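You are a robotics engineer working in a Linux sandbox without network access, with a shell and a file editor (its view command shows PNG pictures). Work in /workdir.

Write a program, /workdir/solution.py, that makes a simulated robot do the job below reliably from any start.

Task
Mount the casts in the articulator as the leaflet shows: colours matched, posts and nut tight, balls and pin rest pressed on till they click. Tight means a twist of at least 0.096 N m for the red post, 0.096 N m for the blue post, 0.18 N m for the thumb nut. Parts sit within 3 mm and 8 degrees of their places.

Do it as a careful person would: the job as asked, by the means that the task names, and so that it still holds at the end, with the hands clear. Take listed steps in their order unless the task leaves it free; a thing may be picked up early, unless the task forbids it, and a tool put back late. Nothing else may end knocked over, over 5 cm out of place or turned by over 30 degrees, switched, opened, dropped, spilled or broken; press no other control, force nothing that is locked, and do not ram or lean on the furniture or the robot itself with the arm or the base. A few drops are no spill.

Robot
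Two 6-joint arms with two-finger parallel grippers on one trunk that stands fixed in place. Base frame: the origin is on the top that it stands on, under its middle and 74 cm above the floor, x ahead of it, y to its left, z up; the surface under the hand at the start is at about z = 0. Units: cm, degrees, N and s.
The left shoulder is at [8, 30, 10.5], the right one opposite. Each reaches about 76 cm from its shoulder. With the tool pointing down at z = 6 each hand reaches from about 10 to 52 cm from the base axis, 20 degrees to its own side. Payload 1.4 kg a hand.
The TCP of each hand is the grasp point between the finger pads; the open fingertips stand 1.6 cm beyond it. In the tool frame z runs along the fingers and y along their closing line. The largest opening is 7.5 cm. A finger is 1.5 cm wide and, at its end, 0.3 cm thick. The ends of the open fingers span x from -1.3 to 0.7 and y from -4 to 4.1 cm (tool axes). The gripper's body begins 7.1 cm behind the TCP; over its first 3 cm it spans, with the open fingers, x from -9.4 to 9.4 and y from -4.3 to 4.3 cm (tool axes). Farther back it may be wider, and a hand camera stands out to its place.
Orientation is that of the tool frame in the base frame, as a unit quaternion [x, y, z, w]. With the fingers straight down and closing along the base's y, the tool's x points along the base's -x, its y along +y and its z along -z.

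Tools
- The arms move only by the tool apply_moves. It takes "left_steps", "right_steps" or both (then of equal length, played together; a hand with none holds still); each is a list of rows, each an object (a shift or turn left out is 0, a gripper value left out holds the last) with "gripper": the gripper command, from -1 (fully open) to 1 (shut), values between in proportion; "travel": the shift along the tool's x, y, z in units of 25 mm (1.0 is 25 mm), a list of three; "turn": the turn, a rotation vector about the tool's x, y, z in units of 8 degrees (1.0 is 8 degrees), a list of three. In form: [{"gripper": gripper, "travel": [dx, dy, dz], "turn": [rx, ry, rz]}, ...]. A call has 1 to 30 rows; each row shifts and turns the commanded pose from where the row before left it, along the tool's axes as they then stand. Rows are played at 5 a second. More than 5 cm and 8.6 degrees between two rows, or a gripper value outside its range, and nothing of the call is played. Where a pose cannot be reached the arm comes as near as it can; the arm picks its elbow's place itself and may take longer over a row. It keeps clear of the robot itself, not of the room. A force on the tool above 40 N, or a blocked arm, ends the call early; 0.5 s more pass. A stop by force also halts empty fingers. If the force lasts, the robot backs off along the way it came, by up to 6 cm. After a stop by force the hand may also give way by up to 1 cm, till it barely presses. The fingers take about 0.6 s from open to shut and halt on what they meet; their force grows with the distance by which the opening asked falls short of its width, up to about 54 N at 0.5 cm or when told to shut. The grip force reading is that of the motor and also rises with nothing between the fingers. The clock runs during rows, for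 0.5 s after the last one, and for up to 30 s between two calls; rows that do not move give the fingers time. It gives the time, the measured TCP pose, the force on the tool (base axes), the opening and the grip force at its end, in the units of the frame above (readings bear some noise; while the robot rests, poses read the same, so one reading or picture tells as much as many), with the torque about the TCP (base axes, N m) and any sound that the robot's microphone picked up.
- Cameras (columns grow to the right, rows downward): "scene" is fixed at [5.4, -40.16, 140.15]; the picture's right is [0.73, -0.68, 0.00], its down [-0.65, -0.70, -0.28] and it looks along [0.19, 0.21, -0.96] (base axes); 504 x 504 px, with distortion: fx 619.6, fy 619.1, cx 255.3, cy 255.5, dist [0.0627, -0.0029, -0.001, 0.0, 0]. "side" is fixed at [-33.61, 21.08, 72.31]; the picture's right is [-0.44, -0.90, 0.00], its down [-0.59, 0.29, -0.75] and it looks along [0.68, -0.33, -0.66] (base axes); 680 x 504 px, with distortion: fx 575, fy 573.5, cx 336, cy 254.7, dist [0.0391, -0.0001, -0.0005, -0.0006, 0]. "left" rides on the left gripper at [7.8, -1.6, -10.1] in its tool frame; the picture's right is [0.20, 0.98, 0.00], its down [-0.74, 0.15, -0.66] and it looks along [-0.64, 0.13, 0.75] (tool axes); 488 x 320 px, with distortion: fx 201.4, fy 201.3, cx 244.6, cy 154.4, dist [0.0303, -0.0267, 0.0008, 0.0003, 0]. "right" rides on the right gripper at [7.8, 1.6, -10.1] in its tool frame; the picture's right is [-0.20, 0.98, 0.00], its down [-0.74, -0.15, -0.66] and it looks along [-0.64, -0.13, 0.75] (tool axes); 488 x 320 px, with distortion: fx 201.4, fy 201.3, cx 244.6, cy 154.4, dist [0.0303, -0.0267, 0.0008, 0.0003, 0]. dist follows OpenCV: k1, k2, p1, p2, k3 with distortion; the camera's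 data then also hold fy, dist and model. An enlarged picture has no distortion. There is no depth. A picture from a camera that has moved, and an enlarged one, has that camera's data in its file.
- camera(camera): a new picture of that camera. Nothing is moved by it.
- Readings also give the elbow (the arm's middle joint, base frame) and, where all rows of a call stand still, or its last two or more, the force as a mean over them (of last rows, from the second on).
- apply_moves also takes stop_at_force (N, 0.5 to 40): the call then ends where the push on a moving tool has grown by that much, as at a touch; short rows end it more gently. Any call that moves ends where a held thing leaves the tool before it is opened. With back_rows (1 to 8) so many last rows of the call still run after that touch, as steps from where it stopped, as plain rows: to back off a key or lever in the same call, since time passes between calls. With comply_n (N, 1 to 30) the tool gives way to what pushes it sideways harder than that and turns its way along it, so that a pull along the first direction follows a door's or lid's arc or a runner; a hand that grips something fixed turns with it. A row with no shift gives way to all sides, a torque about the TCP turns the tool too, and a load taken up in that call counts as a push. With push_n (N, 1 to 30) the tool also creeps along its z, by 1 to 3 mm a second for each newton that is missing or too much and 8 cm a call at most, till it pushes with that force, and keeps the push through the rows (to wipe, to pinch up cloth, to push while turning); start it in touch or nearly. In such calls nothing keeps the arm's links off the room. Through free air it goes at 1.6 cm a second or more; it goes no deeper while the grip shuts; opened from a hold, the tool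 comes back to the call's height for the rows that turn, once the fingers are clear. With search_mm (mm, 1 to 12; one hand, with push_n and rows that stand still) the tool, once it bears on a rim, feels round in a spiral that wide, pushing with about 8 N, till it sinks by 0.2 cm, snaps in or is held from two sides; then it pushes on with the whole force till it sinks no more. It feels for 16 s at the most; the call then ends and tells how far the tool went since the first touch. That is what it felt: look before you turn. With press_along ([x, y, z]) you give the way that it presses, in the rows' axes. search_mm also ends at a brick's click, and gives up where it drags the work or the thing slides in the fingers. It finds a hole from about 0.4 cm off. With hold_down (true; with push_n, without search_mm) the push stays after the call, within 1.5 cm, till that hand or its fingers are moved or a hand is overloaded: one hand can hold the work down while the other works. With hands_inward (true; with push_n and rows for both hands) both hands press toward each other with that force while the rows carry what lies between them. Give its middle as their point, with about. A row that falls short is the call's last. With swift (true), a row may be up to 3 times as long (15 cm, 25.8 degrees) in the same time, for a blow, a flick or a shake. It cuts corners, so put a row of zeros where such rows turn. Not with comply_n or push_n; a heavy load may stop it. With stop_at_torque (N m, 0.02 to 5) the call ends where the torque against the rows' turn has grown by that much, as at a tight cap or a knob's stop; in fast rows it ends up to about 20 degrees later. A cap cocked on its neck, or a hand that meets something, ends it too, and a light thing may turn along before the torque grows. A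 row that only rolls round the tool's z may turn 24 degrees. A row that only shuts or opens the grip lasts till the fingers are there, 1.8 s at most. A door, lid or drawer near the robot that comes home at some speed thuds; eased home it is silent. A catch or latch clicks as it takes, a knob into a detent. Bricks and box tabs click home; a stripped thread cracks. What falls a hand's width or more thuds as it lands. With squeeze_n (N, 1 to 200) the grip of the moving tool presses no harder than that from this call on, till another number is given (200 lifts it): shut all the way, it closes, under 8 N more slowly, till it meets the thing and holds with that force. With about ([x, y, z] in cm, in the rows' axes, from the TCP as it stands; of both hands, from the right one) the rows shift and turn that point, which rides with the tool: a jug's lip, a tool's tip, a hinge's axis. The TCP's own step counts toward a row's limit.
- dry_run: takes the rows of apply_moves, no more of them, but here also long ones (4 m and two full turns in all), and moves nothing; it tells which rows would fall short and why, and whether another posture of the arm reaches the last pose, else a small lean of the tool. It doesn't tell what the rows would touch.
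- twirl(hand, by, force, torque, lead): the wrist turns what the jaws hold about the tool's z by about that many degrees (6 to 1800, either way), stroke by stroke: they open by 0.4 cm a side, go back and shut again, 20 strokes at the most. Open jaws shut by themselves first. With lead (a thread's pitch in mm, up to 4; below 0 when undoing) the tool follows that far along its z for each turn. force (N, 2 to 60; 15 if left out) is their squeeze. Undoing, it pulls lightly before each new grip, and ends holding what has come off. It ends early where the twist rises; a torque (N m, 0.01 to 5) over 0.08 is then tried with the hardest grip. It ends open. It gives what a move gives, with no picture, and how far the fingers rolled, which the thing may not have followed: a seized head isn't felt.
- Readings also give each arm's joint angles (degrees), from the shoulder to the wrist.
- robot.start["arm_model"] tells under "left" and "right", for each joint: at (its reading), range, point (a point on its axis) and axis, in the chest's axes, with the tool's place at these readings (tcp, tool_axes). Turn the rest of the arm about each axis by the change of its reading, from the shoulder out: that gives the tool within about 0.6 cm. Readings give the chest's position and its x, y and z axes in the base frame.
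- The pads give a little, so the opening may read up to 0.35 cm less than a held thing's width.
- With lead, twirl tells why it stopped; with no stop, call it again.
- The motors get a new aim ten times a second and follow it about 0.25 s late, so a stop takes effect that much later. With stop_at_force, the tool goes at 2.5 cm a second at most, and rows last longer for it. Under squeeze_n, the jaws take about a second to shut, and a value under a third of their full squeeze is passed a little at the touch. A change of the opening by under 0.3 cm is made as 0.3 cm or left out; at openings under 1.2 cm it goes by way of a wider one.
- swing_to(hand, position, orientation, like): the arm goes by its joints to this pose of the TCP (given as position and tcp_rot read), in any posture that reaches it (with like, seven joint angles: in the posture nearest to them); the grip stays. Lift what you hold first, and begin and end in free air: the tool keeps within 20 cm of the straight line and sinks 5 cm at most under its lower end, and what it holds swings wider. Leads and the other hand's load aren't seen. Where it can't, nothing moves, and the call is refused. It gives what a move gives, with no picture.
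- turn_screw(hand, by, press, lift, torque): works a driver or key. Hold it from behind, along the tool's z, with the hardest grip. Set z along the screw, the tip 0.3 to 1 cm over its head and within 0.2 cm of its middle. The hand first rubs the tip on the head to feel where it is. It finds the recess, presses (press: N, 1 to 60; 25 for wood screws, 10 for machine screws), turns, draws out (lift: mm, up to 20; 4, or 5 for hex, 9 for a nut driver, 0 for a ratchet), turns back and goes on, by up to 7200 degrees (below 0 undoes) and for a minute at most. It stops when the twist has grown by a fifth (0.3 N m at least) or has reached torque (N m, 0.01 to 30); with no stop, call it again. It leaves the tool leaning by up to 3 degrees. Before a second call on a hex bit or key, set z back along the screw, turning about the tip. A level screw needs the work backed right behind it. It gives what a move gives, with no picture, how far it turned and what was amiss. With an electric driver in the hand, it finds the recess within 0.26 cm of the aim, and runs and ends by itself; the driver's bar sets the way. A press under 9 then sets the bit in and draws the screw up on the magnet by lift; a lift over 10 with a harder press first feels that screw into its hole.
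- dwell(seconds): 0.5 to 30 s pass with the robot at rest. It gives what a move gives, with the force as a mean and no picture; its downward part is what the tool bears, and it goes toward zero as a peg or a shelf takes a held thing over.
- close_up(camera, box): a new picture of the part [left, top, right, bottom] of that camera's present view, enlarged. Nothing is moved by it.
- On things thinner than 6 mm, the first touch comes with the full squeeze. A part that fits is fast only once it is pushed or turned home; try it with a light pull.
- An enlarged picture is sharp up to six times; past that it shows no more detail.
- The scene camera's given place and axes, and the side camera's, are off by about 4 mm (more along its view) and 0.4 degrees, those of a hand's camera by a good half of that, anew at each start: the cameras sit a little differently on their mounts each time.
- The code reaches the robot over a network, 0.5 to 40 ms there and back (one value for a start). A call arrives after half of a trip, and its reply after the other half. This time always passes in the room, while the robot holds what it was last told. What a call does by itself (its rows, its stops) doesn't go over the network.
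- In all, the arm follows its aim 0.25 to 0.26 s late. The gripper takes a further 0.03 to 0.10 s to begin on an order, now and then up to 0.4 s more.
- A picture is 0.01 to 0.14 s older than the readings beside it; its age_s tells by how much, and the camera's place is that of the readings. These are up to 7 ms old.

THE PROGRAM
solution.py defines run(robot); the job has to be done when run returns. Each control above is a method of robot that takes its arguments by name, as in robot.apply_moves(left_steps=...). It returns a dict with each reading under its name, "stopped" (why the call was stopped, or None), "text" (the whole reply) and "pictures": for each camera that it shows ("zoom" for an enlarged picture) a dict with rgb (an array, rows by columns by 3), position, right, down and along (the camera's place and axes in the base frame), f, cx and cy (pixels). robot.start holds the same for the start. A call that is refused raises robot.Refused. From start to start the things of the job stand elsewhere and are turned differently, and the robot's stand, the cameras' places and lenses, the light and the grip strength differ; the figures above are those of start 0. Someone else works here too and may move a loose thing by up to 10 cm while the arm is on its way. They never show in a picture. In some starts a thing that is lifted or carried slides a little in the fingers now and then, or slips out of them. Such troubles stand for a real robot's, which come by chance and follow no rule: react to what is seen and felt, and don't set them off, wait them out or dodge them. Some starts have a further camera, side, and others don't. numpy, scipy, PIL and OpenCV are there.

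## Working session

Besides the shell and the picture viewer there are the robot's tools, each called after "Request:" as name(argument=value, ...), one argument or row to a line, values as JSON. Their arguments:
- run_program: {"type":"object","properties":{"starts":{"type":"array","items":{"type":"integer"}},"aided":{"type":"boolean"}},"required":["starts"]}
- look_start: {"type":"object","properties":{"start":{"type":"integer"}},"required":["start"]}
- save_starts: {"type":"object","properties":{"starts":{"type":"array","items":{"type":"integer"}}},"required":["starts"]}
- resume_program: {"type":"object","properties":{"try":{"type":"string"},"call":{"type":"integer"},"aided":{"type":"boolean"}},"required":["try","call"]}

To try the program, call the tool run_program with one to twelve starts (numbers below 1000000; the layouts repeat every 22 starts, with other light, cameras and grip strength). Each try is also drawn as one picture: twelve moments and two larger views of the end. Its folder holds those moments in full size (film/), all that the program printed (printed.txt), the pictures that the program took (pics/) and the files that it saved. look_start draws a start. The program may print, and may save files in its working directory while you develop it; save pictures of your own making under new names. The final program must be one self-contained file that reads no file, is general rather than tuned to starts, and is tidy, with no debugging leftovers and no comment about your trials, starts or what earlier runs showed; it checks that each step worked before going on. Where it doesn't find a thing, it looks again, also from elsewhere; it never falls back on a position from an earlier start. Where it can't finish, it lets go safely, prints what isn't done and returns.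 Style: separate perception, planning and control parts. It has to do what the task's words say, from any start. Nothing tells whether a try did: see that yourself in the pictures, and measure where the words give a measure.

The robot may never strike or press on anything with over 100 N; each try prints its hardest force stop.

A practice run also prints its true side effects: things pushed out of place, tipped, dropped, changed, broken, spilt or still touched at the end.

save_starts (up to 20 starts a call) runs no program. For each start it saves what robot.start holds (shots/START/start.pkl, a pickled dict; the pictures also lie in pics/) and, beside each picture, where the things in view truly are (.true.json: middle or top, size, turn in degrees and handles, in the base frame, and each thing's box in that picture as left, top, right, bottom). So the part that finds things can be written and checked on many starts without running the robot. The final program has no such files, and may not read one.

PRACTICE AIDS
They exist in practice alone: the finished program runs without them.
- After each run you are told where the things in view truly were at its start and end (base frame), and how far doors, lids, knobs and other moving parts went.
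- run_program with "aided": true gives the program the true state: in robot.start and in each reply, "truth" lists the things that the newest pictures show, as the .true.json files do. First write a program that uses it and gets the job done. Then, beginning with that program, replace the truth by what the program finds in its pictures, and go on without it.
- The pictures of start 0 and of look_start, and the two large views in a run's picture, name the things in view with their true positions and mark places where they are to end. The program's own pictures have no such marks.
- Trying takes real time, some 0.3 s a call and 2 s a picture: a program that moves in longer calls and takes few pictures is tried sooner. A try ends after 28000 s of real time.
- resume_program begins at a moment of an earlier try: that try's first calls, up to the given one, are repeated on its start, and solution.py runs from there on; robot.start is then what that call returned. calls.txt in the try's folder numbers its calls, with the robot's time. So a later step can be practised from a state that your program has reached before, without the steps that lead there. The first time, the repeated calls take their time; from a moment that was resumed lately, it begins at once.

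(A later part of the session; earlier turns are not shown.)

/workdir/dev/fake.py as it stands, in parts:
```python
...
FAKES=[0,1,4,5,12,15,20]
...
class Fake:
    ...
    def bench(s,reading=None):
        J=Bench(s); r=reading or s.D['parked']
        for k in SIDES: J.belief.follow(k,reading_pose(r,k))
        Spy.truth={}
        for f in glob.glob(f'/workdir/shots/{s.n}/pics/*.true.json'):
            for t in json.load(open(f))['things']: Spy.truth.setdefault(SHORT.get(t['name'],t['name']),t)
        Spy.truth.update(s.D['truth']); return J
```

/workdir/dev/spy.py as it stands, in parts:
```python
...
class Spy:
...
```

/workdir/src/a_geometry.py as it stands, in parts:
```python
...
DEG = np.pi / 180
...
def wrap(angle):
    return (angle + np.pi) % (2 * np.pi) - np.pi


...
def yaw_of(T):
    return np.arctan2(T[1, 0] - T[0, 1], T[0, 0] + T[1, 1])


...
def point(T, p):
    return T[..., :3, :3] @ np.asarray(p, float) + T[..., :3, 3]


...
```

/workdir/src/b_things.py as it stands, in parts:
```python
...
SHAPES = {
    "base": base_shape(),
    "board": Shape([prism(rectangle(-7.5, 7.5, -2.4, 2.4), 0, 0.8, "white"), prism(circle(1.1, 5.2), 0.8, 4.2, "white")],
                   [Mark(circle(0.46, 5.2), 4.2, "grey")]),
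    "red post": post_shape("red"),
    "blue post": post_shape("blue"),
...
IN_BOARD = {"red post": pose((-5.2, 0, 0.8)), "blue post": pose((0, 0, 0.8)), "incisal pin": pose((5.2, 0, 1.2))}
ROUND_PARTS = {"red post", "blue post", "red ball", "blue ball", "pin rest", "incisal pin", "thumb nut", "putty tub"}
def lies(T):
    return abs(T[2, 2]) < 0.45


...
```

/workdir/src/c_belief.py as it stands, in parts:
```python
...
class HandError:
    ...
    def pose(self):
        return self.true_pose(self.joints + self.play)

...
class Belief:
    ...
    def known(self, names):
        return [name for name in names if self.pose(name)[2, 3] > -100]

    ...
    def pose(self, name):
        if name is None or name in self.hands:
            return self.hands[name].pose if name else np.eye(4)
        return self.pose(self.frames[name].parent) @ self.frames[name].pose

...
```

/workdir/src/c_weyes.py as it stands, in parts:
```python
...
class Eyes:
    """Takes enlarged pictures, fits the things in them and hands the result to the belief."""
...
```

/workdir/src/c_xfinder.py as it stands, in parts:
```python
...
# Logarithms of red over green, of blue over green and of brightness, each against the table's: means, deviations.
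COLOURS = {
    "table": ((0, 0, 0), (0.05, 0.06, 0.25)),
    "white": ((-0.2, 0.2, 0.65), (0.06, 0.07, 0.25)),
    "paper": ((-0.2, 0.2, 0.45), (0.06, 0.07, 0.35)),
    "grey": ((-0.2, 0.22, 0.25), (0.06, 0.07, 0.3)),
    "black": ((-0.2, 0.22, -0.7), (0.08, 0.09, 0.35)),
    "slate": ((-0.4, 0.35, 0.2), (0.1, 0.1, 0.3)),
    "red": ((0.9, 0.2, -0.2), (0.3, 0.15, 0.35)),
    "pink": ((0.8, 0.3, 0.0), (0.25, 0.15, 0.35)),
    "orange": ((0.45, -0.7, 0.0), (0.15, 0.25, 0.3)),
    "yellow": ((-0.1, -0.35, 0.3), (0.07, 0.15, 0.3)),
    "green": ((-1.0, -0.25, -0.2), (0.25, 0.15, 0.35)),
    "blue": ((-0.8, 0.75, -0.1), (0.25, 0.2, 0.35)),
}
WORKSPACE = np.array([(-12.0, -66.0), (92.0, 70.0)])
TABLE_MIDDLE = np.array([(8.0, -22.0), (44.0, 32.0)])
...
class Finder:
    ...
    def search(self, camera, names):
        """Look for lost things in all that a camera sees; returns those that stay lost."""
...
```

```bash
cd /workdir && cat src/g_arm.py src/h_skills.py
```

```text
# ======================================================================================
# Control: moving one arm
# ======================================================================================

FRICTION = np.array([0.15, 0.33, 0.33, 0.33, 0.22, 0.18]) * DEG
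STIFFNESS = np.array([80, 80, 80, 10, 10, 10]) * 100.0


class Trouble(Exception):
    """A step that did not work out."""


def rows_between(A, B, shift=4.8, turn=8.4 * DEG):
    """Rows of apply_moves that take the commanded pose from A to B."""
    distance, angle = gap(A, B)
    way = between(A, B, np.linspace(0, 1, int(max(distance / shift, angle / turn)) + 2))
    return [{"travel": (s[:3] / 2.5).tolist(), "turn": (s[3:] / (8 * DEG)).tolist()}
            for s in step_of(inverse(way[:-1]) @ way[1:])]


class Arm:
    """Moves one hand to true poses, in spite of the errors of its readings and of friction."""

    def __init__(self, robot, side, belief, eyes):
        self.robot, self.side, self.belief, self.eyes = robot, side, belief, eyes
        self.hand = belief.hands[side]
        self.chain, self.reading = self.hand.chain, robot.start
        self.aim, self.droop = reading_pose(robot.start, side), np.zeros(6)
        self.aim_known = False

    @property
    def pose(self):
        return self.hand.pose

    @property
    def opening(self):
        return self.reading[f"{self.side}_grip_width"]

    @property
    def force(self):
        return np.array(self.reading.get(f"{self.side}_mean force", self.reading[f"{self.side}_contact_force"]))

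    def call(self, control, **arguments):
        self.reading = getattr(self.robot, control)(**arguments)
        for side in SIDES:
            self.belief.follow(side, reading_pose(self.reading, side))
            self.eyes.openings[side] = self.reading[f"{side}_grip_width"]
        if self.reading["stopped"] or "out of reach" in self.reading["text"]:
            self.lose_aim()
        return self.reading

    def lose_aim(self):
        """After a stop or a control that moves by itself, the commanded pose is only roughly known."""
        self.aim, self.aim_known = self.chain.forward(self.hand.joints + self.droop), False

    def regain_aim(self):
        if not self.aim_known:
            self.aim = self.chain.forward(self.chain.within(self.hand.joints + self.droop))
            self.call("swing_to", hand=self.side, position=self.aim[:3, 3].tolist(),
                      orientation=Rotation.from_matrix(self.aim[:3, :3]).as_quat().tolist())
            self.aim_known = True

    def command(self, postures, gripper=None, **options):
        """Command these postures one after the other; tells whether all of them were played."""
        aims = [self.aim, *self.chain.forward(self.chain.within(np.array(postures)))]
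        rows = [(row, b) for a, b in zip(aims, aims[1:]) for row in rows_between(a, b)]
        for first in range(0, len(rows), 30):
            steps = [row if gripper is None else dict(row, gripper=gripper) for row, _ in rows[first:first + 30]]
            self.aim = aims[-1]
            if self.call("apply_moves", **{f"{self.side}_steps": steps}, **options)["stopped"]:
                return False
        return True

    def _lead(self, goal):
        """The readings at which the joints are truly at goal, and how far the command must lead them."""
        way = goal - self.hand.joints - self.hand.play
        goal = goal - np.clip(self.hand.play - 5 * way, -self.hand.PLAY, self.hand.PLAY)
        return goal, self.droop + np.clip(2.3 * (goal - self.hand.joints), -FRICTION, FRICTION)

    def travel(self, route, opening=None):
        """Follow a route of postures through free air."""
        self.regain_aim()
        way = np.vstack([route[:1]] + [joint_way(a, b, 0.5)[1:] for a, b in zip(route, route[1:])])
        poses = self.chain.forward(way)
        steps = step_of(inverse(poses[:-1]) @ poses[1:])
        effort = np.r_[0, np.cumsum(np.maximum(norm(steps[:, :3]) / 4.2, norm(steps[:, 3:]) / (7.6 * DEG)) + 1e-6)]
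        paces = np.convolve(np.ones(int(effort[-1]) + 1), (0.3, 0.4, 0.3))
        marks = np.cumsum(paces) * effort[-1] / paces.sum()
        postures = np.array([np.interp(marks, effort, column) for column in way.T]).T
        lead = self.droop + np.clip(np.diff(postures, axis=0, prepend=way[:1]), -FRICTION, FRICTION)
        if not self.command(postures + lead, None if opening is None else gripper_value(opening)):
            raise Trouble(f"the {self.side} arm was stopped on its way: {self.reading['stopped']}")

    def glide(self, T, pace=1.0, learn=True, **options):
        """Move straight to the true pose T, by pace cm a row at most."""
        distance, angle = gap(self.pose, T)
        count = int(max(distance / pace, angle / (4 * DEG))) + 1
        way = self.hand.joints_for(between(self.pose, T, np.arange(1, count + 1) / count))[0]
        goal, lead = self._lead(way[-1])
        done = self.command(way + (goal - way[-1]) + lead, **options)
        if done and learn:
            self.droop += 0.45 * np.clip(goal - self.hand.joints, -0.6 * DEG, 0.6 * DEG)
        return done

    def _give(self, joints, at, force):
        """How far the command must lie beyond postures for a point of the tool to push down with a force."""
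        return -force * self.chain.rates(joints + self.hand.joint_errors(joints), at)[..., 2, :] / STIFFNESS

    def trace(self, way, push=0.0, **options):
        """Follow true poses that lie a row apart, pushing down with a force."""
        postures = self.hand.joints_for(way)[0]
        lead = self.droop + np.clip(2 * np.diff(postures, axis=0), -FRICTION, FRICTION)
        return self.command(postures[1:] + lead + self._give(postures[1:], (0, 0, 0), push), **options)

    def bear_down(self, T, at, force):
        """Aim at the true pose T, and so far beyond it that a point of the tool pushes down with that force."""
        joints = self.hand.joints_for(T)[0]
        return self.command([joints + self.droop + self._give(joints, at, force)] * 2)

    def settle(self, T, at=(0, 0, 0), within=(0.06, 0.15), tries=5, pace=1.0):
        """Glide till a point of the tool is where T puts it, within a level and an upright tolerance."""
        for _ in range(tries):
            miss = point(T, at) - point(self.pose, at)
            if norm(miss[:2]) < within[0] and abs(miss[2]) < within[1] and gap(self.pose, T)[1] < 0.8 * DEG:
                return True
            if not self.glide(T, pace):
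                raise Trouble(f"the {self.side} hand met something: {self.reading['stopped']}")
        return False

    def fingers(self, opening, **options):
        return self.call("apply_moves", **{f"{self.side}_steps": [{"gripper": gripper_value(opening)}]}, **options)


def gripper_value(opening):
    return float(np.clip(1 - 2 * opening / FULL_OPENING, -1, 1))
# ======================================================================================
# Control: taking, placing, screwing and pressing
# ======================================================================================

PITCH = 0.1
SCREW_GRIPS = {name: grips_at((0, 0), heights, width, tilts=range(-20, 21, 5)) for name, heights, width in (
    ("red post", (4.2, 6.7), 1.8), ("blue post", (4.2, 6.7), 1.8), ("thumb nut", (0.3, 1.6), 2.8))}
PRESSES = {"red ball": tip_presses(1.88 * Z, 0.7), "blue ball": tip_presses(1.88 * Z, 0.7), "pin rest": tip_presses(1.2 * Z, 0)}
TIP = (-0.25, 0, 1.6)
PECKS = 0.14 * np.array([(0, 0), (0, 0), (1, 0), (-1, 0), (0, 1), (0, -1), (2, 0), (-2, 0), (1, 1), (-1, -1), (1, -1), (-1, 1)])


class Bench:
    """The robot at its table, with the skills that the job is made of."""

    def __init__(self, robot):
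        self.belief = Belief()
        for side in SIDES:
            chain = Chain(robot.start["arm_model"][side], np.array(robot.start["chest position"]))
            self.belief.add_hand(side, chain, reading_pose(robot.start, side))
        self.eyes = Eyes(robot, self.belief)
        self.finder = Finder(self.belief, self.eyes)
        self.planner = Planner(self.belief, self.eyes)
        self.arms = {side: Arm(robot, side, self.belief, self.eyes) for side in SIDES}
        self.calibrated = set()

    def go(self, arm, joints, opening=None):
        if joints is None:
            raise Trouble(f"the {arm.side} arm does not reach there")
        arm.travel(self.planner.route(arm.side, joints, max(arm.opening, opening or 0)), opening)
        for name in self.planner.held(arm.side):
            self.loosen_in_hand(name, (0.02, 0.005, 0.02), (0.1, 0.5, 0.1))

    def park(self, arm):
        if norm(arm.hand.joints - self.planner.parking[arm.side]) > 5 * DEG:
            self.go(arm, self.planner.parking[arm.side])

    def use(self, side):
        """Get one arm ready for work: the other one out of its way, and its own errors measured."""
        arm = self.arms[side]
        self.park(self.arms[SIDES[side == "left"]])
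        self.planner.working = side
        if side not in self.calibrated:
            self.calibrate(arm)
        return arm

    def calibrate(self, arm):
        for roll in (0, 60, -60):
            joints = self.planner.viewpoint(arm.side, point(self.belief.pose("base"), SHAPES["base"].centre), roll)
            if joints is not None:
                self.go(arm, joints, FULL_OPENING)
                self.eyes.look(arm.side, ["base"])
        self.calibrated.add(arm.side)

    def loosen_in_hand(self, name, shift, turn):
        """Allow for a slide of a held part, given along the tool's axes."""
        back = adjoint(inverse(self.belief.frames[name].pose))
        self.belief.loosen(name, back @ spread(shift, turn) @ back.T)

    def reach_for(self, arm, name, grip, lift):
        """Bring the open fingers around a part, looking at it on the way."""
        def aim(height=0.0):
            return shifted(self.belief.pose(name) @ grip.pose, height * Z)

        over = self.corners(name)[:, 2].max() - carry(aim(), PAD)[:, 2].min()
        above = self.planner.eased(arm.side, aim(over + 2.5))
        aside = self.planner.aside(arm.side, above, grip.opening)
        if aside is not None:
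            self.go(arm, aside, grip.opening)
            self.eyes.look(arm.side, [name])
        self.go(arm, self.planner.eased(arm.side, aim(over + 2.5)), grip.opening)
        self.eyes.look(arm.side, [name])
        arm.glide(aim(max(min(lift, over + 0.4), 0.6)), 1.5)
        self.eyes.look(arm.side, [name])
        arm.settle(aim(), within=(0.12, 0.1))
        self.eyes.look(arm.side, [name])
        arm.settle(aim(), within=(0.15, 0.12))

    def take(self, arm, step, grip, lift):
        name = step.name
        self.reach_for(arm, name, grip, lift)
        arm.fingers(0, squeeze_n=step.squeeze)
        if abs(arm.opening - grip.width) > 0.6:
            raise Trouble(f"the fingers missed the {name}")
        self.belief.hang(name, arm.side)
        self.loosen_in_hand(name, (0.04, 0.15, 0.03), (1.5, 0.7, 3.0))
        arm.glide(shifted(arm.pose, lift * Z))
        self.eyes.look(arm.side, [name])

    def tool_for(self, name, T):
        """Where the hand has to be for the part that it holds to be at T."""
        return T @ inverse(self.belief.frames[name].pose)

    def watch(self, arm, name, onto, wide=False):
        """Look at a held part and at what it goes onto."""
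        foot = self.belief.pose(name)[:3, 3]
        around = foot + level(circle(10.0 if wide else 3.0), -min(foot[2], 5.0 if wide else 1.5))
        return self.eyes.look(arm.side, [name, *onto], np.vstack([self.corners(name), around]))

    def corners(self, name):
        return carry(self.belief.pose(name), SHAPES[name].corners)

    def hold_at(self, arm, name, T, within=0.06, tries=3):
        return arm.settle(self.tool_for(name, T), self.belief.frames[name].pose[:3, 3], (within, 0.15), tries)

    def line_up(self, arm, name, onto, goal, height):
        """Hold a part that high over its goal, till the cameras agree."""
        for attempt in range(4):
            self.hold_at(arm, name, shifted(goal(), height * Z))
            self.watch(arm, name, onto)
            if attempt == 0:
                self.eyes.look("scene", [name, *onto], np.vstack([self.corners(name), self.corners("base")]))
            miss = step_of(inverse(goal()) @ self.belief.pose(name))
            if norm(miss[:2]) < 0.08 and norm(miss[3:]) < 1.2 * DEG:
                return

    def height(self, name, goal):
        return self.belief.pose(name)[2, 3] - goal()[2, 3]

    def sink(self, arm, step, goal, aside):
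        """Lower a part under a light push till it stops; returns its height then."""
        name, stalls = step.name, 0
        height = self.height(name, goal)
        while height > step.rest + 0.1:
            inside = height < step.entry - 0.3
            here = (self.belief.pose(name)[:3, 3] - goal()[:3, 3]) * (1, 1, 0)
            stride = (0.5 if stalls else 1.5) if inside else max(height - step.entry, 0) + 0.5
            target = (here / 2 if inside else aside) + max(height - stride, step.rest - 0.3) * Z
            arm.glide(self.tool_for(name, shifted(goal(), target)), 0.3, learn=False)
            self.loosen_in_hand(name, 0.02, 0.5)
            self.watch(arm, name, step.onto)
            before, height = height, self.height(name, goal)
            stalls = stalls + 1 if height > before - 0.1 else 0
            held_up = height > target[2] + 0.3 and abs(height - step.entry) < 0.2
            if held_up or stalls > (2 if inside and height > step.rest + step.falls else 0):
                break
        return height

    def lower(self, arm, step, goal):
        """Line a held part up over its goal and lower it; where it lands on a rim, try around that spot."""
        name = step.name
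        self.go(arm, self.planner.eased(arm.side, self.tool_for(name, shifted(goal(), (step.entry + 2.5) * Z))))
        self.watch(arm, name, step.onto, wide=True)
        arm.glide(self.tool_for(name, shifted(goal(), (step.entry + 0.7) * Z)))
        self.watch(arm, name, step.onto, wide=True)
        for peck in PECKS:
            away = unit((goal()[:3, 3] - self.belief.pose(f"{arm.side} camera")[:3, 3]) * (1, 1, 0))
            aside = peck[0] * away + peck[1] * np.cross(Z, away)
            self.line_up(arm, name, step.onto, lambda: shifted(goal(), aside), step.entry + 0.3)
            height = self.sink(arm, step, goal, aside)
            if height < step.rest + step.falls:
                return
            if abs(height - step.entry) < 0.3:
                self.belief.insist(name, "base", inverse(self.belief.pose("base")) @ shifted(self.belief.pose(name), (step.entry - 0.05 - height) * Z), (9, 9, 0.1), 90)
            arm.glide(shifted(arm.pose, (step.entry + 0.4 - height) * Z), learn=False)
        raise Trouble(f"the {name} does not go on")

    def set_down(self, arm, name, T):
        """Stand or lay a held part on the table."""
        self.go(arm, self.planner.eased(arm.side, self.tool_for(name, shifted(T, 2.0 * Z))))
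        self.watch(arm, name, ())
        self.hold_at(arm, name, shifted(T, 0.8 * Z), 0.2, 2)
        for depth in (0.3, 0.7, 1.1):
            arm.glide(self.tool_for(name, shifted(T, -depth * Z)), 0.3, learn=False)
            if self.height(name, lambda: T) > 0.3 - depth:
                break
        self.belief.insist(name, None, shifted(self.belief.pose(name), -self.height(name, lambda: T) * Z), (9, 9, 0.08), 90)

    def let_go(self, arm, name, grip, parent, T):
        """Open the fingers, so that the part comes to rest at the height and the lean of the pose T."""
        belief = self.belief
        arm.fingers(grip.opening)
        belief.hang(name, parent)
        fall = max(belief.pose(name)[2, 3] - T[2, 3], 0)
        belief.frames[name].pose = shifted(belief.frames[name].pose, -fall * Z)
        belief.loosen(name, spread((0.1, 0.1, 0.06 + fall / 2), (1.5, 1.5, 2.0 * (name not in ROUND_PARTS))))
        self.rise(arm, self.corners(name)[:, 2].max() - carry(arm.pose, PAD)[:, 2].min() + 1.0)

    def rise(self, arm, height):
        joints = self.planner.eased(arm.side, shifted(arm.pose, height * Z))
        arm.glide(shifted(arm.pose, height * Z) if joints is None else arm.hand.true_pose(joints))

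    def seat(self, step):
        """Where a part belongs: on what it goes onto, as that truly stands."""
        base, under = self.belief.pose("base"), step.onto[0]
        foot = np.add(step.seat, step.entry * Z)
        astray = point(self.belief.pose(under) @ inverse(SEATS[under]), foot) - point(base, foot)
        if under in ROUND_PARTS:
            astray = point(self.belief.pose(under), (0, 0, foot[2] - SEATS[under][2, 3])) - point(base, foot)
        return shifted(base @ SEATS[step.name], astray * (1, 1, 0))

    def mount(self, step):
        name = step.name
        legs = self.planner.transfer(name, self.seat(step), step.lift, step.entry + 0.7)
        if legs is None:
            raise Trouble(f"no hand can bring the {name} to its place")
        for leg in legs:
            arm = self.use(leg.side)
            self.take(arm, step, leg.grip, step.lift if leg is legs[0] else 1.5)
            if leg is not legs[-1]:
                self.set_down(arm, name, leg.goal)
                self.let_go(arm, name, leg.grip, None, leg.goal)
                self.rest_on_table(name, leg.goal)
                self.eyes.look(arm.side, [name])
        turn = pose(rotation=rot(yaw_of(inverse(self.seat(step)) @ leg.goal) * Z))
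        self.lower(arm, step, lambda: self.seat(step) @ turn)
        self.let_go(arm, name, leg.grip, "base", shifted(self.seat(step), step.rest * Z))
        self.eyes.look(arm.side, [name, *step.onto], self.corners(name))

    def rest_on_table(self, name, like):
        """Take in that a part has the height and the lean of the pose like."""
        T = self.belief.pose(name)
        T = pose((*T[:2, 3], like[2, 3]), rot(yaw_of(T @ inverse(like)) * Z) @ like[:3, :3])
        self.belief.put(name, None, T, spread(0.01, 0.1))
        self.belief.stir(name, 0.3, 3)

    def screw(self, step):
        """Turn a part down its thread stroke by stroke, till the hardest grip slips on it."""
        name = step.name

        def axis():
            return self.belief.pose("base") @ pose(np.add(step.seat, (0, 0, self.above_seat(step))))

        side, grip, angle = self.planner.sweep(name, axis(), SCREW_GRIPS[name])
        arm = self.use(side)
        self.reach_for(arm, name, replace(grip, pose=inverse(self.belief.pose(name)) @ axis() @ grip.pose), 0.6)
        turned_by = 0
        while turned_by < 4.3 * 2 * np.pi:
            arm.fingers(0, squeeze_n=200 if turned_by + angle > 3.8 * 2 * np.pi else 20)
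            fractions = np.linspace(0, 1, int(angle / (8 * DEG)) + 2)
            way = axis() @ pose(np.outer(fractions * angle * PITCH / (2 * np.pi) + 0.08, -Z), rot(np.outer(fractions * angle, -Z))) @ grip.pose
            arm.trace(way)
            turned_by += angle
            arm.fingers(grip.opening)
            arm.trace(shifted(way[::-1], 0.1 * Z))
            self.belief.loosen(name, spread((0.01, 0.01, 0.08), (0.2, 0.2, 0)))
            self.belief.loosen("base", spread((0.05, 0.05, 0), (0, 0, 0.5)))
            self.watch(arm, name, step.onto)
            arm.settle(axis() @ grip.pose, within=(0.15, 0.15), tries=2)
        self.rise(arm, 4.5 if "post" in name else 2.5)

    def press(self, step):
        """Press a part down with the fingertips, harder and harder till it clicks."""
        name = step.name
        side, grip = self.planner.approach(name, PRESSES[name])
        arm = self.use(side)

        def aim(height):
            return shifted(self.belief.pose(name) @ grip.pose, height * Z)

        self.go(arm, self.planner.eased(side, aim(2.5)), grip.opening)
        self.eyes.look(side, [name, *step.onto], self.corners(name))
        for height in (0.5, 0.3):
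            arm.settle(aim(height), TIP, (0.1, 0.15), 3)
            self.eyes.look(side, [name, *step.onto], self.corners(name))
        clicked = False
        for force in range(0, 37, 4):
            went = arm.bear_down(aim(-0.2), TIP, force)
            clicked = "heard" in arm.reading and bool(arm.reading["heard"])
            if clicked or not went:
                break
        arm.regain_aim()
        self.rise(arm, 2.5)
        if not clicked:
            raise Trouble(f"the {name} did not click")
        self.belief.put(name, "base", pose(step.seat), spread(0.03, (0.5, 0.5, 0)))

    def above_seat(self, step):
        return self.belief.relative(step.name, "base")[0][2, 3] - step.seat[2]
```

```bash
cd /workdir && cat dev/spy.py dev/tr.py dev/x1.py dev/x2.py dev/fake.py dev/t12.py dev/feas.py dev/env.py dev/lg.sh dev/view.py build.py
```

```text
# ---- dev harness
import pickle, time, os, json, sys, types
np.set_printoptions(precision=2,suppress=True,linewidth=200)
LONG={'base':'articulator base','beam':'cross beam','green plate':'green mounting plate','orange plate':'orange mounting plate','red ball':'red hinge ball','blue ball':'blue hinge ball','board':'parts board','putty tub':'putty base tub'}
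SHORT={v:k for k,v in LONG.items()}
U6=np.r_[1,1,1,DEG,DEG,DEG]
class Spy:
    n=0; t=0; truth={}; pics=0
    def __init__(s,robot): s.__dict__['r']=robot; s.__dict__['start']=robot.start; s.__dict__['Refused']=robot.Refused; Spy.note(robot.start)
    def proxy(s,start): s.__dict__['start']=start; return s
    @staticmethod
    def note(r):
        Spy.t=r.get('time_s',Spy.t)
        for t in r.get('truth') or []: Spy.truth[SHORT.get(t['name'],t['name'])]=t
    def __getattr__(s,name):
        def f(**k):
            Spy.n+=1; r=getattr(s.r,name)(**k); Spy.note(r)
            extra={a:b for a,b in r.items() if not(a.startswith(('left_','right_','chest')) or a in('text','pictures','time_s','truth') or 'joints allow' in a or b is None)}
            if extra and name not in('camera','close_up'): log('    >',name,extra)
            return r
        return f
def log(*a):
    with open('log.txt','a') as f: print(f'[{Spy.n} {Spy.t:.0f}s]',*a,file=f)
def truth_pose(n,t=None):
    t=t or Spy.truth[n]; R=rot(t['yaw']*DEG*Z)
    if t['tilt']>45: R=R@rot(90*DEG*Y)
    return pose(np.array(t['centre'])-R@SHAPES[n].centre,R)
def overlay(pic,items,others=(),up=2):
    im=cv2.resize(pic.rgb[:,:,::-1].astype(np.uint8),None,fx=up,fy=up,interpolation=cv2.INTER_CUBIC)
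    for k,(s,T) in enumerate(items):
        o=visible_outline(pic,s,T,items[:k]+items[k+1:]+list(others))
        for p,r in zip(o.pixels,o.rim): cv2.circle(im,tuple(np.round(((p+.5)*up-.5)*16).astype(int)),9,(0,255,0) if r else (0,255,255),-1,cv2.LINE_AA,4)
    return im
_study=Eyes.study
def study(self,picture,camera,names):
    _reg(); os.makedirs('looks',exist_ok=True); b=self.belief; fr=camera+' camera'
    state=pickle.dumps((b,self.openings,self.viewpoints)); before={n:b.relative(n,fr)[0] for n in b.frames if n in SHAPES}
    t=time.process_time(); fits=_study(self,picture,camera,names); t=time.process_time()-t
    log(f'    look {camera[0]}',' | '.join(f"{n} m{f.match:.2f} l{f.length:.0f} d{norm(point(f.pose,SHAPES[n].centre)-point(before[n],SHAPES[n].centre)):.2f}" for n,f in fits.items() if n in names or n=='base'))
    back=inverse(b.pose(fr))
    cv2.imwrite(f'looks/{Spy.n:04d}.png',picture.rgb[:,:,::-1].astype(np.uint8))
    pickle.dump(dict(state=state,camera=camera,names=names,fits=fits,focal=picture.focal,centre=picture.centre,read=picture.read_pose,truth=dict(Spy.truth),hands=self.arms_in(camera),after={n:back@b.pose(n) for n in before}),open(f'looks/{Spy.n:04d}.pkl','wb'))
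    return fits
Eyes.study=study
def _reg():
    m=types.ModuleType('sol'); m.__dict__.update(globals()); sys.modules['sol']=m
    for v in list(globals().values()):
        if isinstance(v,type) and v.__module__ in(__name__,'sol'): v.__module__='sol'
class Pk(pickle.Pickler):
    def persistent_id(s,o): return 'robot' if isinstance(o,Spy) else None
def checkpoint(job,tag):
    _reg()
    for l in job.eyes.lenses.values(): l._gradients={}
    Pk(open(f'cp_{tag}.pkl','wb')).dump((job,Spy.n,Spy.truth)); log('CHECKPOINT',tag,'call',Spy.n)
def restore(robot,path):
    _reg()
    u=type('U',(pickle.Unpickler,),{'persistent_load':lambda s,p:robot})(open(path,'rb'))
    job,Spy.n,Spy.truth=u.load(); return job
def seed_from_truth(job,start):
    import glob
    for f in glob.glob(f'/workdir/shots/{start}/pics/*.true.json'):
        for t in json.load(open(f))['things']: Spy.truth.setdefault(SHORT.get(t['name'],t['name']),t)
    a,b=(np.array(Spy.truth[n]['centre']) for n in('red post','blue post'))
    Spy.truth.setdefault('board',dict(centre=[b[0],b[1],2.1],yaw=np.arctan2(*(b-a)[1::-1])/DEG,tilt=0))
    for n,t in Spy.truth.items():
        if n=='leaflet': job.belief.put(n,None,flat_pose(*t['centre'][:2],t['yaw']*DEG)@pose((0,-1.9,0))@stances(n)[0],spread(.1,.1))
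        elif n in SHAPES:
            T=truth_pose(n); T[2,3]={'red post':.8,'blue post':.8,'incisal pin':1.2}.get(n,.9 if t['tilt']>45 else 0)
            A=adjoint(inverse(pose((0,0,0),T[:3,:3])))
            job.belief.put(n,None,T,A@spread((.2,.2,.01),(.1,.1,0 if n in ROUND_PARTS and t['tilt']<45 else 1.5))@A.T+(spread(0,(2,2,0)) if n=='incisal pin' else 0))
        else: job.planner.obstacles.append((flat_pose(*t['centre'][:2],t['yaw']*DEG,t['centre'][2]),np.array(t['size'])/2+1,0))
def fresh(robot,path,done):
    """a new Bench from the truth kept in a checkpoint; the first `done` steps are mounted"""
    restore(robot,path); J=Bench(robot.proxy(start_of(start_number()))); seed_from_truth(J,start_number())
    for s in STEPS[:done]: J.belief.put(s.name,'base',pose(s.seat),spread(.05,(.5,.5,.5*(s.name not in ROUND_PARTS))))
    for a in J.arms.values(): a.call('dwell',seconds=.5); a.lose_aim()
    return J
def start_of(n): return pickle.load(open(f'/workdir/shots/{n}/start.pkl','rb'))
def start_number():
    n=int(os.getcwd().split('start')[-1].split('_')[0]); return {6:50,7:51}.get(n%22,n%22)
def errs(job,*names):
    for n in names:
        t=Spy.truth[n]; T=job.belief.pose(n)
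        log('  truth',n,t['centre'],'yaw',t['yaw'],'tilt',t['tilt'],t.get('foot_top_z'),'belief',point(T,SHAPES[n].centre),'yaw %.1f tilt %.1f'%(yaw_of(T)/DEG,np.arccos(min(1,T[2,2]))/DEG))
def state(arm,tag=''):
    r=arm.reading; s=arm.side
    log(' ',tag,'pos',arm.pose[:3,3],'aim-read',arm.aim[:3,3]-reading_pose(r,s)[:3,3],'F',arm.force,'T',r[s+'_wrist_torque'],'w',arm.opening,'gf',r[s+'_gripper_force'],'q',(arm.hand.joints/DEG).round(0))
_reg()
DEPTH=[0]
def brief(v):
    if isinstance(v,(Arm,)): return v.side
    if isinstance(v,Step): return v.name
    if isinstance(v,Grip): return 'grip(tilt %.0f)'%(np.arccos(-v.pose[2,2].clip(-1,1))/DEG*np.sign(v.pose[2,0]+1e-9))
    if isinstance(v,Leg): return f'leg({v.side} {brief(v.grip)} {v.goal[:3,3]} c{v.cost:.1f})'
    if isinstance(v,(float,np.floating)): return '%.2f'%v
    if isinstance(v,(list,tuple)): return '['+' '.join(map(brief,v))+']'
    if isinstance(v,(str,int,bool)) or v is None: return str(v)
    return '.'
def traced(cls,name,after=None,quiet=False):
    f=getattr(cls,name)
    def g(self,*a,**k):
        if not quiet: log('|'*DEPTH[0]+name,*map(brief,a))
        DEPTH[0]+=1
        try: r=f(self,*a,**k)
        except Trouble as e: log('|'*DEPTH[0]+'TROUBLE in',name,e); raise
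        finally: DEPTH[0]-=1
        if after: after(self,r,*a,**k)
        return r
    setattr(cls,name,g)
def seat_err(J,name):
    t=Spy.truth.get(name); B=truth_pose('base'); B[2,3]=0; s=[s for s in STEPS if s.name==name][0]
    c=point(inverse(B),t['centre']); T=J.belief.relative(name,'base')[0]
    log(f"   = {name}: true xy {c[:2]-s.seat[:2]-SHAPES[name].centre[:2]} z {t['foot_top_z']} yaw {wrap((t['yaw']-Spy.truth['base']['yaw'])*DEG)/DEG:.0f} tilt {t['tilt']} | belief {T[:3,3]-s.seat} yaw {yaw_of(T)/DEG:.1f} tilt {np.arccos(min(1,T[2,2]))/DEG:.1f}")
def _glide(arm,r,T,*a,**k):
    if k.get('learn')==False: log('   glide: miss',arm.pose[:3,3]-T[:3,3],'F',arm.force,*[(Spy.truth[n]['foot_top_z'][0],Spy.truth[n]['tilt']) for n in SHAPES if n in arm.belief.frames and arm.belief.root(n)==arm.side])
def _call(arm,r,control,*a,**k):
    if arm.aim_known and control=='apply_moves':
        W=np.r_[r[arm.side+'_contact_force'],np.array(r[arm.side+'_wrist_torque'])*100]
        with open('lag.txt','a') as f: print(*(arm.chain.solve(arm.aim)[0]-arm.hand.joints),*(arm.chain.rates(arm.hand.joints).T@W/100),*(arm.hand.joints),file=f)
traced(Arm,'call',_call,True); traced(Arm,'glide',_glide,True)
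traced(Arm,'fingers',lambda arm,r,*a,**k:log('   fingers',arm.opening,r[arm.side+'_gripper_force'],k),True)
traced(Arm,'trace',lambda arm,r,*a,**k:log('   trace Tz',arm.reading[arm.side+'_wrist_torque'][2],'w',arm.opening),True)
traced(Planner,'transfer',lambda s,r,*a:log('   plan',brief(r)),True); traced(Planner,'sweep',lambda s,r,*a:log('   sweep',brief(r)),True)
traced(Bench,'calibrate',lambda J,r,arm:log('   cal',arm.hand.values[:3],arm.hand.values[3:11]/DEG,'mount',J.belief.frames[arm.side+' camera'].pose[:3,3]))
traced(Bench,'reach_for',lambda J,r,arm,name,grip,lift:errs(J,name),True)
traced(Bench,'take',lambda J,r,arm,step,grip,lift:log('   in hand',step_of(J.belief.frames[step.name].pose@grip.pose)/U6))
traced(Bench,'line_up',lambda J,r,arm,name,onto,goal,h:seat_err(J,name),True)
traced(Bench,'lower',lambda J,r,arm,step,goal:seat_err(J,step.name))
traced(Bench,'let_go',None,True); traced(Bench,'set_down',lambda J,r,arm,name,T:errs(J,name)); traced(Bench,'sink',lambda J,r,arm,step,g,aside:log('   sank to %.2f'%r,aside,'true',Spy.truth[step.name]['foot_top_z'][0],Spy.truth[step.name]['tilt']),True)
traced(Bench,'mount',lambda J,r,step:seat_err(J,step.name)); traced(Bench,'press',lambda J,r,step:seat_err(J,step.name)); traced(Arm,'bear_down',lambda arm,r,T,at,f:log('   bear',f,point(arm.pose,at)-point(T,at),arm.force),True); traced(Bench,'screw',lambda J,r,step:seat_err(J,step.name))
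def look_at(J,tag):
    p=J.eyes.picture('scene',carry(J.belief.pose('base'),np.array([[-8,-9,0],[8,9,14],[8,-9,0],[-8,9,14.]])),1); cv2.imwrite(f'scene_{tag}.png',p.rgb[:,:,::-1].astype(np.uint8))

def steps(J,ks):
    for k in ks:
        s=STEPS[k]; J.mount(s); checkpoint(J,f'm{k}')
        if s.finish: getattr(J,s.finish)(s); checkpoint(J,f'f{k}')
        look_at(J,k)
def _sur(b,r,name,*a):
    if r>SURPRISING: log('     surprise',name,'%.0f'%r)
traced(Belief,'surprise',_sur,True)
def run(robot):
    robot=Spy(robot); J=Bench(robot); seed_from_truth(J,start_number())
    for k,s in enumerate(STEPS[:4]):
        J.mount(s); checkpoint(J,f'm{k}')
        if s.finish=='screw': J.screw(s); checkpoint(J,f'f{k}')
def run(robot):
    robot=Spy(robot); J=Bench(robot); seed_from_truth(J,start_number())
    R,L=J.arms['right'],J.arms['left']
    J.go(R,np.array([-15,-22,106,75,90,0])*DEG)
    other=arm_balls(R.hand,'right',R.hand.joints,7.5)
    for x,z,yaw,lean in((24,12,0,15),(34,12,-90,15),(14,14,-60,20),(30,18,-140,35),(24,8,-100,10),(8,12,-90,10)):
        T=pose((x,10,z),rot(lean*DEG*-X)@rot(yaw*DEG*Z)@DOWN); q,sl=L.hand.joints_for(T)
        if sl<0: log('skip',x,z,yaw); continue
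        try: J.go(L,q)
        except Trouble as e: log(e); continue
        aims=[shifted(L.aim,-1.4*k*Y) for k in range(31)]
        rows=[rows_between(a,b)[0] for a,b in zip(aims,aims[1:])]
        r=robot.r.dry_run(left_steps=rows); log(x,z,yaw,r['text'][:420].replace('\n',' '))
        qs,sl=L.chain.solve(np.array(aims)); B=arm_balls(L.hand,'left',qs,7.5)
        d=(norm(B[:,:,None,:3]-other[:,:3])-B[:,:,None,3]-other[:,3]).min((1,2))
        log('   ',' '.join(f'{k}:{v:.0f}'+'!'*int(s<0) for k,(v,s) in enumerate(zip(d,sl)) if k>8))
from env import *
FAKES=[0,1,4,5,12,15,20]
def undist(p):
    K=np.array([[p['f'],0,p['cx']-.5],[0,p.get('fy',p['f']),p['cy']-.5],[0,0,1]]); K2=K.copy(); K2[1,1]=K2[0,0]
    return dict(p,rgb=cv2.undistort(p['rgb'],K,np.array(p.get('dist',[0]*5),float),None,K2))
def crop(p,box,size):
    """emulated close_up of the pinhole picture p, whose f is `scale` times the lens's"""
    k=size[0]/(box[2]-box[0]); s=p.get('scale',1); q=k/s
    M=np.array([[q,0,(0.5*q-.5)-box[0]*k],[0,q,(0.5*q-.5)-box[1]*k]])
    src=p['rgb'] if q>.7 else cv2.GaussianBlur(p['rgb'],(0,0),.4/q)
    return dict(p,rgb=cv2.warpAffine(src,M,tuple(size),flags=cv2.INTER_LINEAR),f=p['f']*q,cx=p['cx']*q-box[0]*k,cy=p['cy']*q-box[1]*k)
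class Fake:
    def __init__(s,n):
        s.D=D=pickle.load(open(f'/workdir/runs/028_start{n}/data.pkl','rb')); s.start=D['start']; s.n=n; s.shots=0
        o=D['over']; big=np.zeros((3024,3024,3),np.uint8); f=o['f']*6; cx,cy=o['cx']*6,o['cy']*6
        for t in D.pop('tiles').values():
            k=f/t['f']; M=np.array([[k,0,cx-.5-k*(t['cx']-.5)],[0,k,cy-.5-k*(t['cy']-.5)]])
            assert np.allclose(t['along'],o['along'],atol=2e-3)
            x0,y0=max(int(M[0,2])-6,0),max(int(M[1,2])-6,0); M[:,2]-=(x0,y0); v=big[y0:y0+530,x0:x0+530]
            w=cv2.warpAffine(t['rgb'],M,v.shape[1::-1],borderMode=cv2.BORDER_REPLICATE); m=cv2.warpAffine(np.ones((504,504),np.uint8),M,v.shape[1::-1],flags=cv2.INTER_NEAREST)>0
            m|=v.sum(2)==0; v[m]=w[m]
        s.views={'scene':dict(o,rgb=big,f=f,cx=cx,cy=cy,scale=6)}
    def close_up(s,camera,box):
        s.shots+=1; return {'pictures':{'zoom':crop(s.views[camera],box,s.start['pictures'][camera]['rgb'].shape[1::-1])}}
    def bench(s,reading=None):
        J=Bench(s); r=reading or s.D['parked']
        for k in SIDES: J.belief.follow(k,reading_pose(r,k))
        Spy.truth={}
        for f in glob.glob(f'/workdir/shots/{s.n}/pics/*.true.json'):
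            for t in json.load(open(f))['things']: Spy.truth.setdefault(SHORT.get(t['name'],t['name']),t)
        Spy.truth.update(s.D['truth']); return J
from fake import *
from feas import J0,LAY
names=list(COLOURS); S={(k,z):[] for k in names for z in 'ozh'}; sc={}
def gather(J,pic,cam,z,ns,table=None):
    v=View(pic,J.belief.pose(cam+' camera'),J.eyes.arms_in(cam),table); sh=shades(cv2.GaussianBlur(pic.rgb,(0,0),.6))-v.table
    for n in ns:
        T=J.belief.pose(n); c=point(T,SHAPES[n].centre)*(1,1,0); p=J.finder.probes(n,shifted(T,-c),.06 if z=='z' else .2)
        R=2 if z!='h' else 4
        g=c[:2]+grid_of([(-R,-R),(R,R)],.15); s=v.score(p,g,0); r,cc,ok=v._pixels(np.r_[g[s.argmax()],0]+p.points)
        if ok.mean()>.85:
            sc.setdefault((n,z),[]).append(s.max())
            if s.max()>.5:
                for k,x in zip(p.colours[ok],sh[r[ok],cc[ok]]): S[names[k],z].append(x)
    return v.table
def things(J): return [n for n in J.belief.known(SHAPES) if n not in IN_BOARD]
for L in LAY:
    J=J0(L); gather(J,Picture(undist(start_of(L)['pictures']['scene'])),'scene','o',things(J))
for L in FAKES:
    r=Fake(L); J=r.bench(); seed_from_truth(J,L); tb=gather(J,J.eyes.whole_picture('scene'),'scene','o',things(J))
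    for n in things(J): gather(J,J.eyes.picture('scene',J.corners(n),3),'scene','z',[n],tb)
    for side,p,rd in r.D['hand']:
        J.belief.follow(side,reading_pose(rd,side)); gather(J,Picture(p),side,'h',things(J))
for k in names:
    print('%7s'%k,end='')
    for z in 'ozh':
        x=np.array(S[k,z])
        if len(x): lo,m,hi=np.percentile(x,[10,50,90],0); print(' |%4d'%len(x),(lo+2*m+hi)/4,(hi-lo)/2.56,end='')
    print()
for n in SHAPES: print('%12s'%n,*['%s %.2f %.2f (%d)'%(z,min(sc[n,z]),np.median(sc[n,z]),len(sc[n,z])) for z in 'ozh' if (n,z) in sc])
from env import *
class R0:
    def __init__(s,n): s.start=pickle.load(open(f'/workdir/shots/{n}/start.pkl','rb'))
class J0:
    def __init__(s,n):
        Spy.truth={}; r=R0(n); s.belief=b=Belief(); st=r.start
        for k in SIDES: b.add_hand(k,Chain(st['arm_model'][k],np.array(st['chest position'])),reading_pose(st,k))
        s.eyes=Eyes(r,b); s.finder=Finder(b,s.eyes); s.planner=Planner(b,s.eyes); seed_from_truth(s,n)
LAY=[0,1,2,3,4,5,50,51]+list(range(8,22))
if __name__=='__main__':
  for n in ([int(a) for a in sys.argv[1:]] or LAY):
    J=J0(n); b=J.belief; B=b.pose('base'); row=[]; t=time.time()
    for s in STEPS:
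        G=B@pose(s.seat)
        if s.name not in b.frames: row.append(s.name+' ??')
        else:
            p=J.planner.transfer(s.name,G,s.lift,s.entry+.6)
            row.append(''.join(w[0] for w in s.name.split())+':'+('---- '+str(b.pose(s.name)[:2,3].round()) if p is None else '+'.join(f'{l.side[0]}{l.cost:.0f}' for l in p)))
        b.put(s.name,'base',pose(s.seat),spread(.1,1))
    print(n,B[:2,3].round(),round(yaw_of(B)/DEG),' '.join(row),'%.0fs'%(time.time()-t),flush=True)
import sys,glob
src=''.join(open(f).read() for f in sorted(glob.glob('/workdir/src/*.py')))+open('/workdir/dev/spy.py').read()
exec(compile(src,'sol','exec'))
sys.path.insert(0,'/workdir/dev')
from rect import tile,out
#!/bin/bash
# lg.sh run [from pattern] [to pattern]: short log ; V=1 for glides, V=2 also looks
f=$(ls -d /workdir/runs/$1*|head -1)/log.txt
case ${V:-0} in 0) x="     look \|CHECKP\|glide:\|bear \|fingers \||take\||lower\|surprise\|trace";; 1) x="     look \|CHECKP";; *) x=CHECKP;; esac
sed -n "/${2:-.}/,/${3:-NOTHING}/p" $f | grep -v "$x" | cut -c1-${W:-150}
"""view.py run call[,call..] [cols] [raw]: overlays of saved looks -> pics/m1.png"""
import sys,glob
src=''.join(open(f).read() for f in sorted(glob.glob('/workdir/src/*.py')))+open('/workdir/dev/spy.py').read()
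exec(compile(src,'sol','exec'))
sys.path.insert(0,'/workdir/dev')
from rect import tile,out
def load_look(run,n):
    d=pickle.load(open(f'/workdir/runs/{run}/looks/{n:04d}.pkl','rb')); R=d['read']
    d['pic']=Picture(dict(rgb=cv2.imread(f'/workdir/runs/{run}/looks/{n:04d}.png')[:,:,::-1],f=d['focal'],cx=d['centre'][0]+.5,cy=d['centre'][1]+.5,position=R[:3,3],right=R[:3,0],down=R[:3,1],along=R[:3,2]))
    return d
def looks_of(run): return sorted(int(f[-8:-4]) for f in glob.glob(f'/workdir/runs/{run}/looks/*.png'))
if __name__=='__main__':
    run=sys.argv[1]; have=looks_of(run); ns=[]
    for a in sys.argv[2].split(','):
        lo,hi=(a.split('-')*2)[:2]; ns+=[n for n in have if int(lo)<=n<=int(hi)]
    cols=int(sys.argv[3]) if len(sys.argv)>3 else 3; ims=[]
    for n in ns:
        d=load_look(run,n); up=1.6 if cols<=2 else 1.08 if cols==3 else .82
        if d['camera']=='scene': up*=.66
        im=overlay(d['pic'],[] if len(sys.argv)>4 else [(SHAPES[k],f.pose) for k,f in d['fits'].items()],[(hand_shape(w) if isinstance(w,float) else w,T) for w,T in d['hands']],up)
        cv2.putText(im,str(n),(4,16),0,.55,(255,0,255),2); ims.append(im)
    out(tile(ims,cols))
"""build.py [dev file ...]: concatenates src (and dev tails) into solution.py"""
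import glob,sys
text=''.join(open(f).read() for f in sorted(glob.glob('/workdir/src/*.py')))
for f in sys.argv[1:]: text+='\n\n'+open(f'/workdir/dev/{f}.py').read()
compile(text,'solution.py','exec')
open('/workdir/solution.py','w').write(text); print(len(text.splitlines()),'lines')
```

```bash
cd /workdir && python3 - <<'E'
import re
s=open('src/c_xfinder.py').read()
a=s.index('COLOURS = {'); b=s.index('WORKSPACE =')
s=s[:a]+'''COLOURS = {
    "table": ((0, 0.01, -0.05), (0.045, 0.055, 0.28)),
    "white": ((-0.14, 0.15, 0.63), (0.045, 0.05, 0.25)),
    "paper": ((-0.13, 0.13, 0.46), (0.045, 0.05, 0.3)),
    "grey": ((-0.13, 0.15, 0.25), (0.06, 0.06, 0.28)),
    "black": ((-0.11, 0.14, -0.6), (0.07, 0.08, 0.38)),
    "slate": ((-0.3, 0.28, 0.2), (0.08, 0.08, 0.3)),
    "red": ((0.7, 0.1, -0.2), (0.27, 0.08, 0.3)),
    "pink": ((0.69, 0.21, 0.02), (0.16, 0.06, 0.25)),
    "orange": ((0.38, -0.43, 0.07), (0.1, 0.16, 0.22)),
    "yellow": ((-0.04, -0.22, 0.3), (0.045, 0.08, 0.26)),
    "green": ((-0.75, -0.26, -0.08), (0.22, 0.1, 0.24)),
    "blue": ((-0.52, 0.58, -0.06), (0.22, 0.18, 0.3)),
}
'''+s[b:]
open('src/c_xfinder.py','w').write(s)
E
cat > dev/t13.py <<'E'
from fake import *
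import fake
Eyes.study=_study if '_study' in globals() else Eyes.study
for L in [int(a) for a in sys.argv[1:]] or FAKES:
    r=Fake(L); J=r.bench(); t=time.process_time()
    names=[n for n in SHAPES if n not in IN_BOARD]
    lost=J.finder.search('scene',names)
    print(L,'lost',[(n,Spy.truth[n]['centre'] if n in Spy.truth else None) for n in lost],'%.0fs %d shots'%(time.process_time()-t,r.shots))
    row=[]
    for n in J.belief.known(SHAPES):
        if n not in Spy.truth: row.append(f'{n}: no truth {J.belief.pose(n)[:2,3].round()}'); continue
        T=J.belief.pose(n); tr=Spy.truth[n]; d=point(T,SHAPES[n].centre)[:2]-tr['centre'][:2]
        if lies(T): y=np.arctan2(T[1,2],T[0,2])
        else: y=yaw_of(T)
        dy=wrap(y-tr['yaw']*DEG)/DEG
        if n in ROUND_PARTS and not lies(T): dy=0
        if n=='beam': dy=(dy+90)%180-90
        row.append(''.join(w[:2] for w in n.split())+' %.1f,%.1f,%.0f'%(*d,dy))
    print('   ',' | '.join(row),flush=True)
E
cd dev && timeout 550 python3 t13.py
```

```text
0 lost [('leaflet', None), ('wax box', [26.2, 43.1, 2.0])] 21s 21 shots
    ba 0.1,0.1,-0 | bo 0.0,0.1,0 | repo 0.0,0.0,0 | blpo 0.0,0.1,0 | be 0.1,0.0,-0 | reba 0.1,0.1,1 | blba -0.1,0.0,-1 | grpl 0.2,0.1,0 | pire 28.0,38.7,0 | loca 0.1,0.2,0 | wabi 0.2,0.2,0 | upca 0.1,0.1,-0 | orpl 0.2,0.2,0 | upar 0.0,0.1,0 | inpi 0.0,0.1,0 | thnu 0.2,0.3,0 | putty tub: no truth [ 87. -20.]
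1 lost [('leaflet', [58.4, -11.0, 13.3]), ('upper cast', [44.1, -28.0, 2.2])] 29s 21 shots
    ba 0.6,-0.3,0 | bo 0.6,-0.3,0 | repo 0.5,-0.4,0 | blpo 0.6,-0.3,0 | be 0.5,-0.3,-0 | reba 0.6,-0.3,1 | blba 0.4,-0.3,-3 | grpl 0.7,-0.4,0 | pire 0.6,-0.3,0 | loca 0.8,-0.4,0 | wabi 0.7,-0.2,3 | orpl 0.7,-0.4,0 | upar 0.5,-0.2,0 | inpi 0.5,-0.3,0 | thnu 0.7,-0.4,0 | wax box: no truth [64. 37.] | putty tub: no truth [ 63. -51.]
4 lost [('leaflet', None), ('wax box', None), ('beam', [52.4, 31.1, 0.5])] 24s 23 shots
    ba -0.0,0.1,0 | bo 0.0,0.1,0 | repo 0.0,0.2,0 | blpo -0.0,0.1,0 | reba -0.0,0.2,3 | blba 0.0,0.1,-2 | grpl 0.0,0.1,-0 | pire -0.0,0.1,0 | loca 0.1,0.1,-0 | wabi 0.1,0.0,1 | upca -0.0,0.1,0 | orpl 0.0,0.1,-0 | upar -0.0,0.1,-0 | inpi 0.0,0.1,0 | thnu -0.0,0.1,0 | putu -0.0,0.1,0
5 lost [('leaflet', None), ('wax box', None), ('putty tub', None)] 19s 22 shots
    ba -0.8,-0.4,-1 | bo -0.7,-0.4,0 | repo -0.7,-0.5,0 | blpo -0.7,-0.4,0 | be -0.7,-0.5,-0 | reba -0.8,-0.3,0 | blba -0.7,-0.4,2 | grpl -0.8,-0.3,0 | pire -0.6,-0.3,0 | loca -0.9,-0.4,0 | wabi -1.0,-0.3,0 | upca -0.8,-0.4,-0 | orpl -0.8,-0.4,-1 | upar -0.8,-0.6,-0 | inpi -0.7,-0.4,0 | thnu -0.8,-0.4,0
12 lost [('wax box', None), ('red ball', [35.3, -7.3, 0.9])] 25s 22 shots
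    ba -1.0,0.9,-0 | bo -0.9,1.0,0 | repo -0.9,1.0,0 | blpo -0.9,1.0,0 | be -0.9,0.9,-0 | blba -1.1,1.1,2 | grpl -1.0,1.0,-1 | pire -0.9,1.0,0 | loca -1.1,1.0,-0 | wabi -1.0,0.9,-0 | upca -1.1,0.9,-0 | orpl -1.0,1.0,-0 | upar -0.9,0.8,-1 | inpi -0.9,1.0,0 | thnu -1.1,1.1,0 | leaflet: no truth [48. -0.] | putty tub: no truth [ 61. -40.]
15 lost [('leaflet', None), ('wax box', None)] 18s 23 shots
    ba 0.2,-0.8,-0 | bo 0.3,-0.8,0 | repo 0.3,-0.8,0 | blpo 0.3,-0.8,0 | be 0.3,-0.9,-0 | reba 0.1,-0.8,-3 | blba 0.3,-0.8,2 | grpl 0.3,-0.8,0 | pire 0.3,-0.9,0 | loca 0.3,-0.8,0 | wabi 0.2,-0.8,-1 | upca 0.2,-0.8,-0 | orpl 0.3,-0.7,-104 | upar 0.2,-0.9,-1 | inpi 0.3,-0.8,0 | thnu 0.1,-0.8,0 | putu 0.2,-0.8,0
20 lost [('leaflet', None), ('wax box', None), ('blue ball', [48.3, 5.6, 0.9])] 21s 26 shots
    ba -1.5,0.3,-1 | bo -1.3,0.2,-1 | repo -1.3,0.2,0 | blpo -1.3,0.2,0 | be -1.4,0.2,-1 | reba -1.7,0.4,-1 | grpl -1.4,0.4,0 | pire -1.3,0.4,0 | loca -1.4,0.4,1 | wabi -1.6,0.5,-3 | upca -1.5,0.3,-1 | orpl -1.6,0.4,-1 | upar -1.5,0.1,-0 | inpi -1.3,0.3,0 | thnu -1.8,0.4,0 | putty tub: no truth [ 20. -44.]
```

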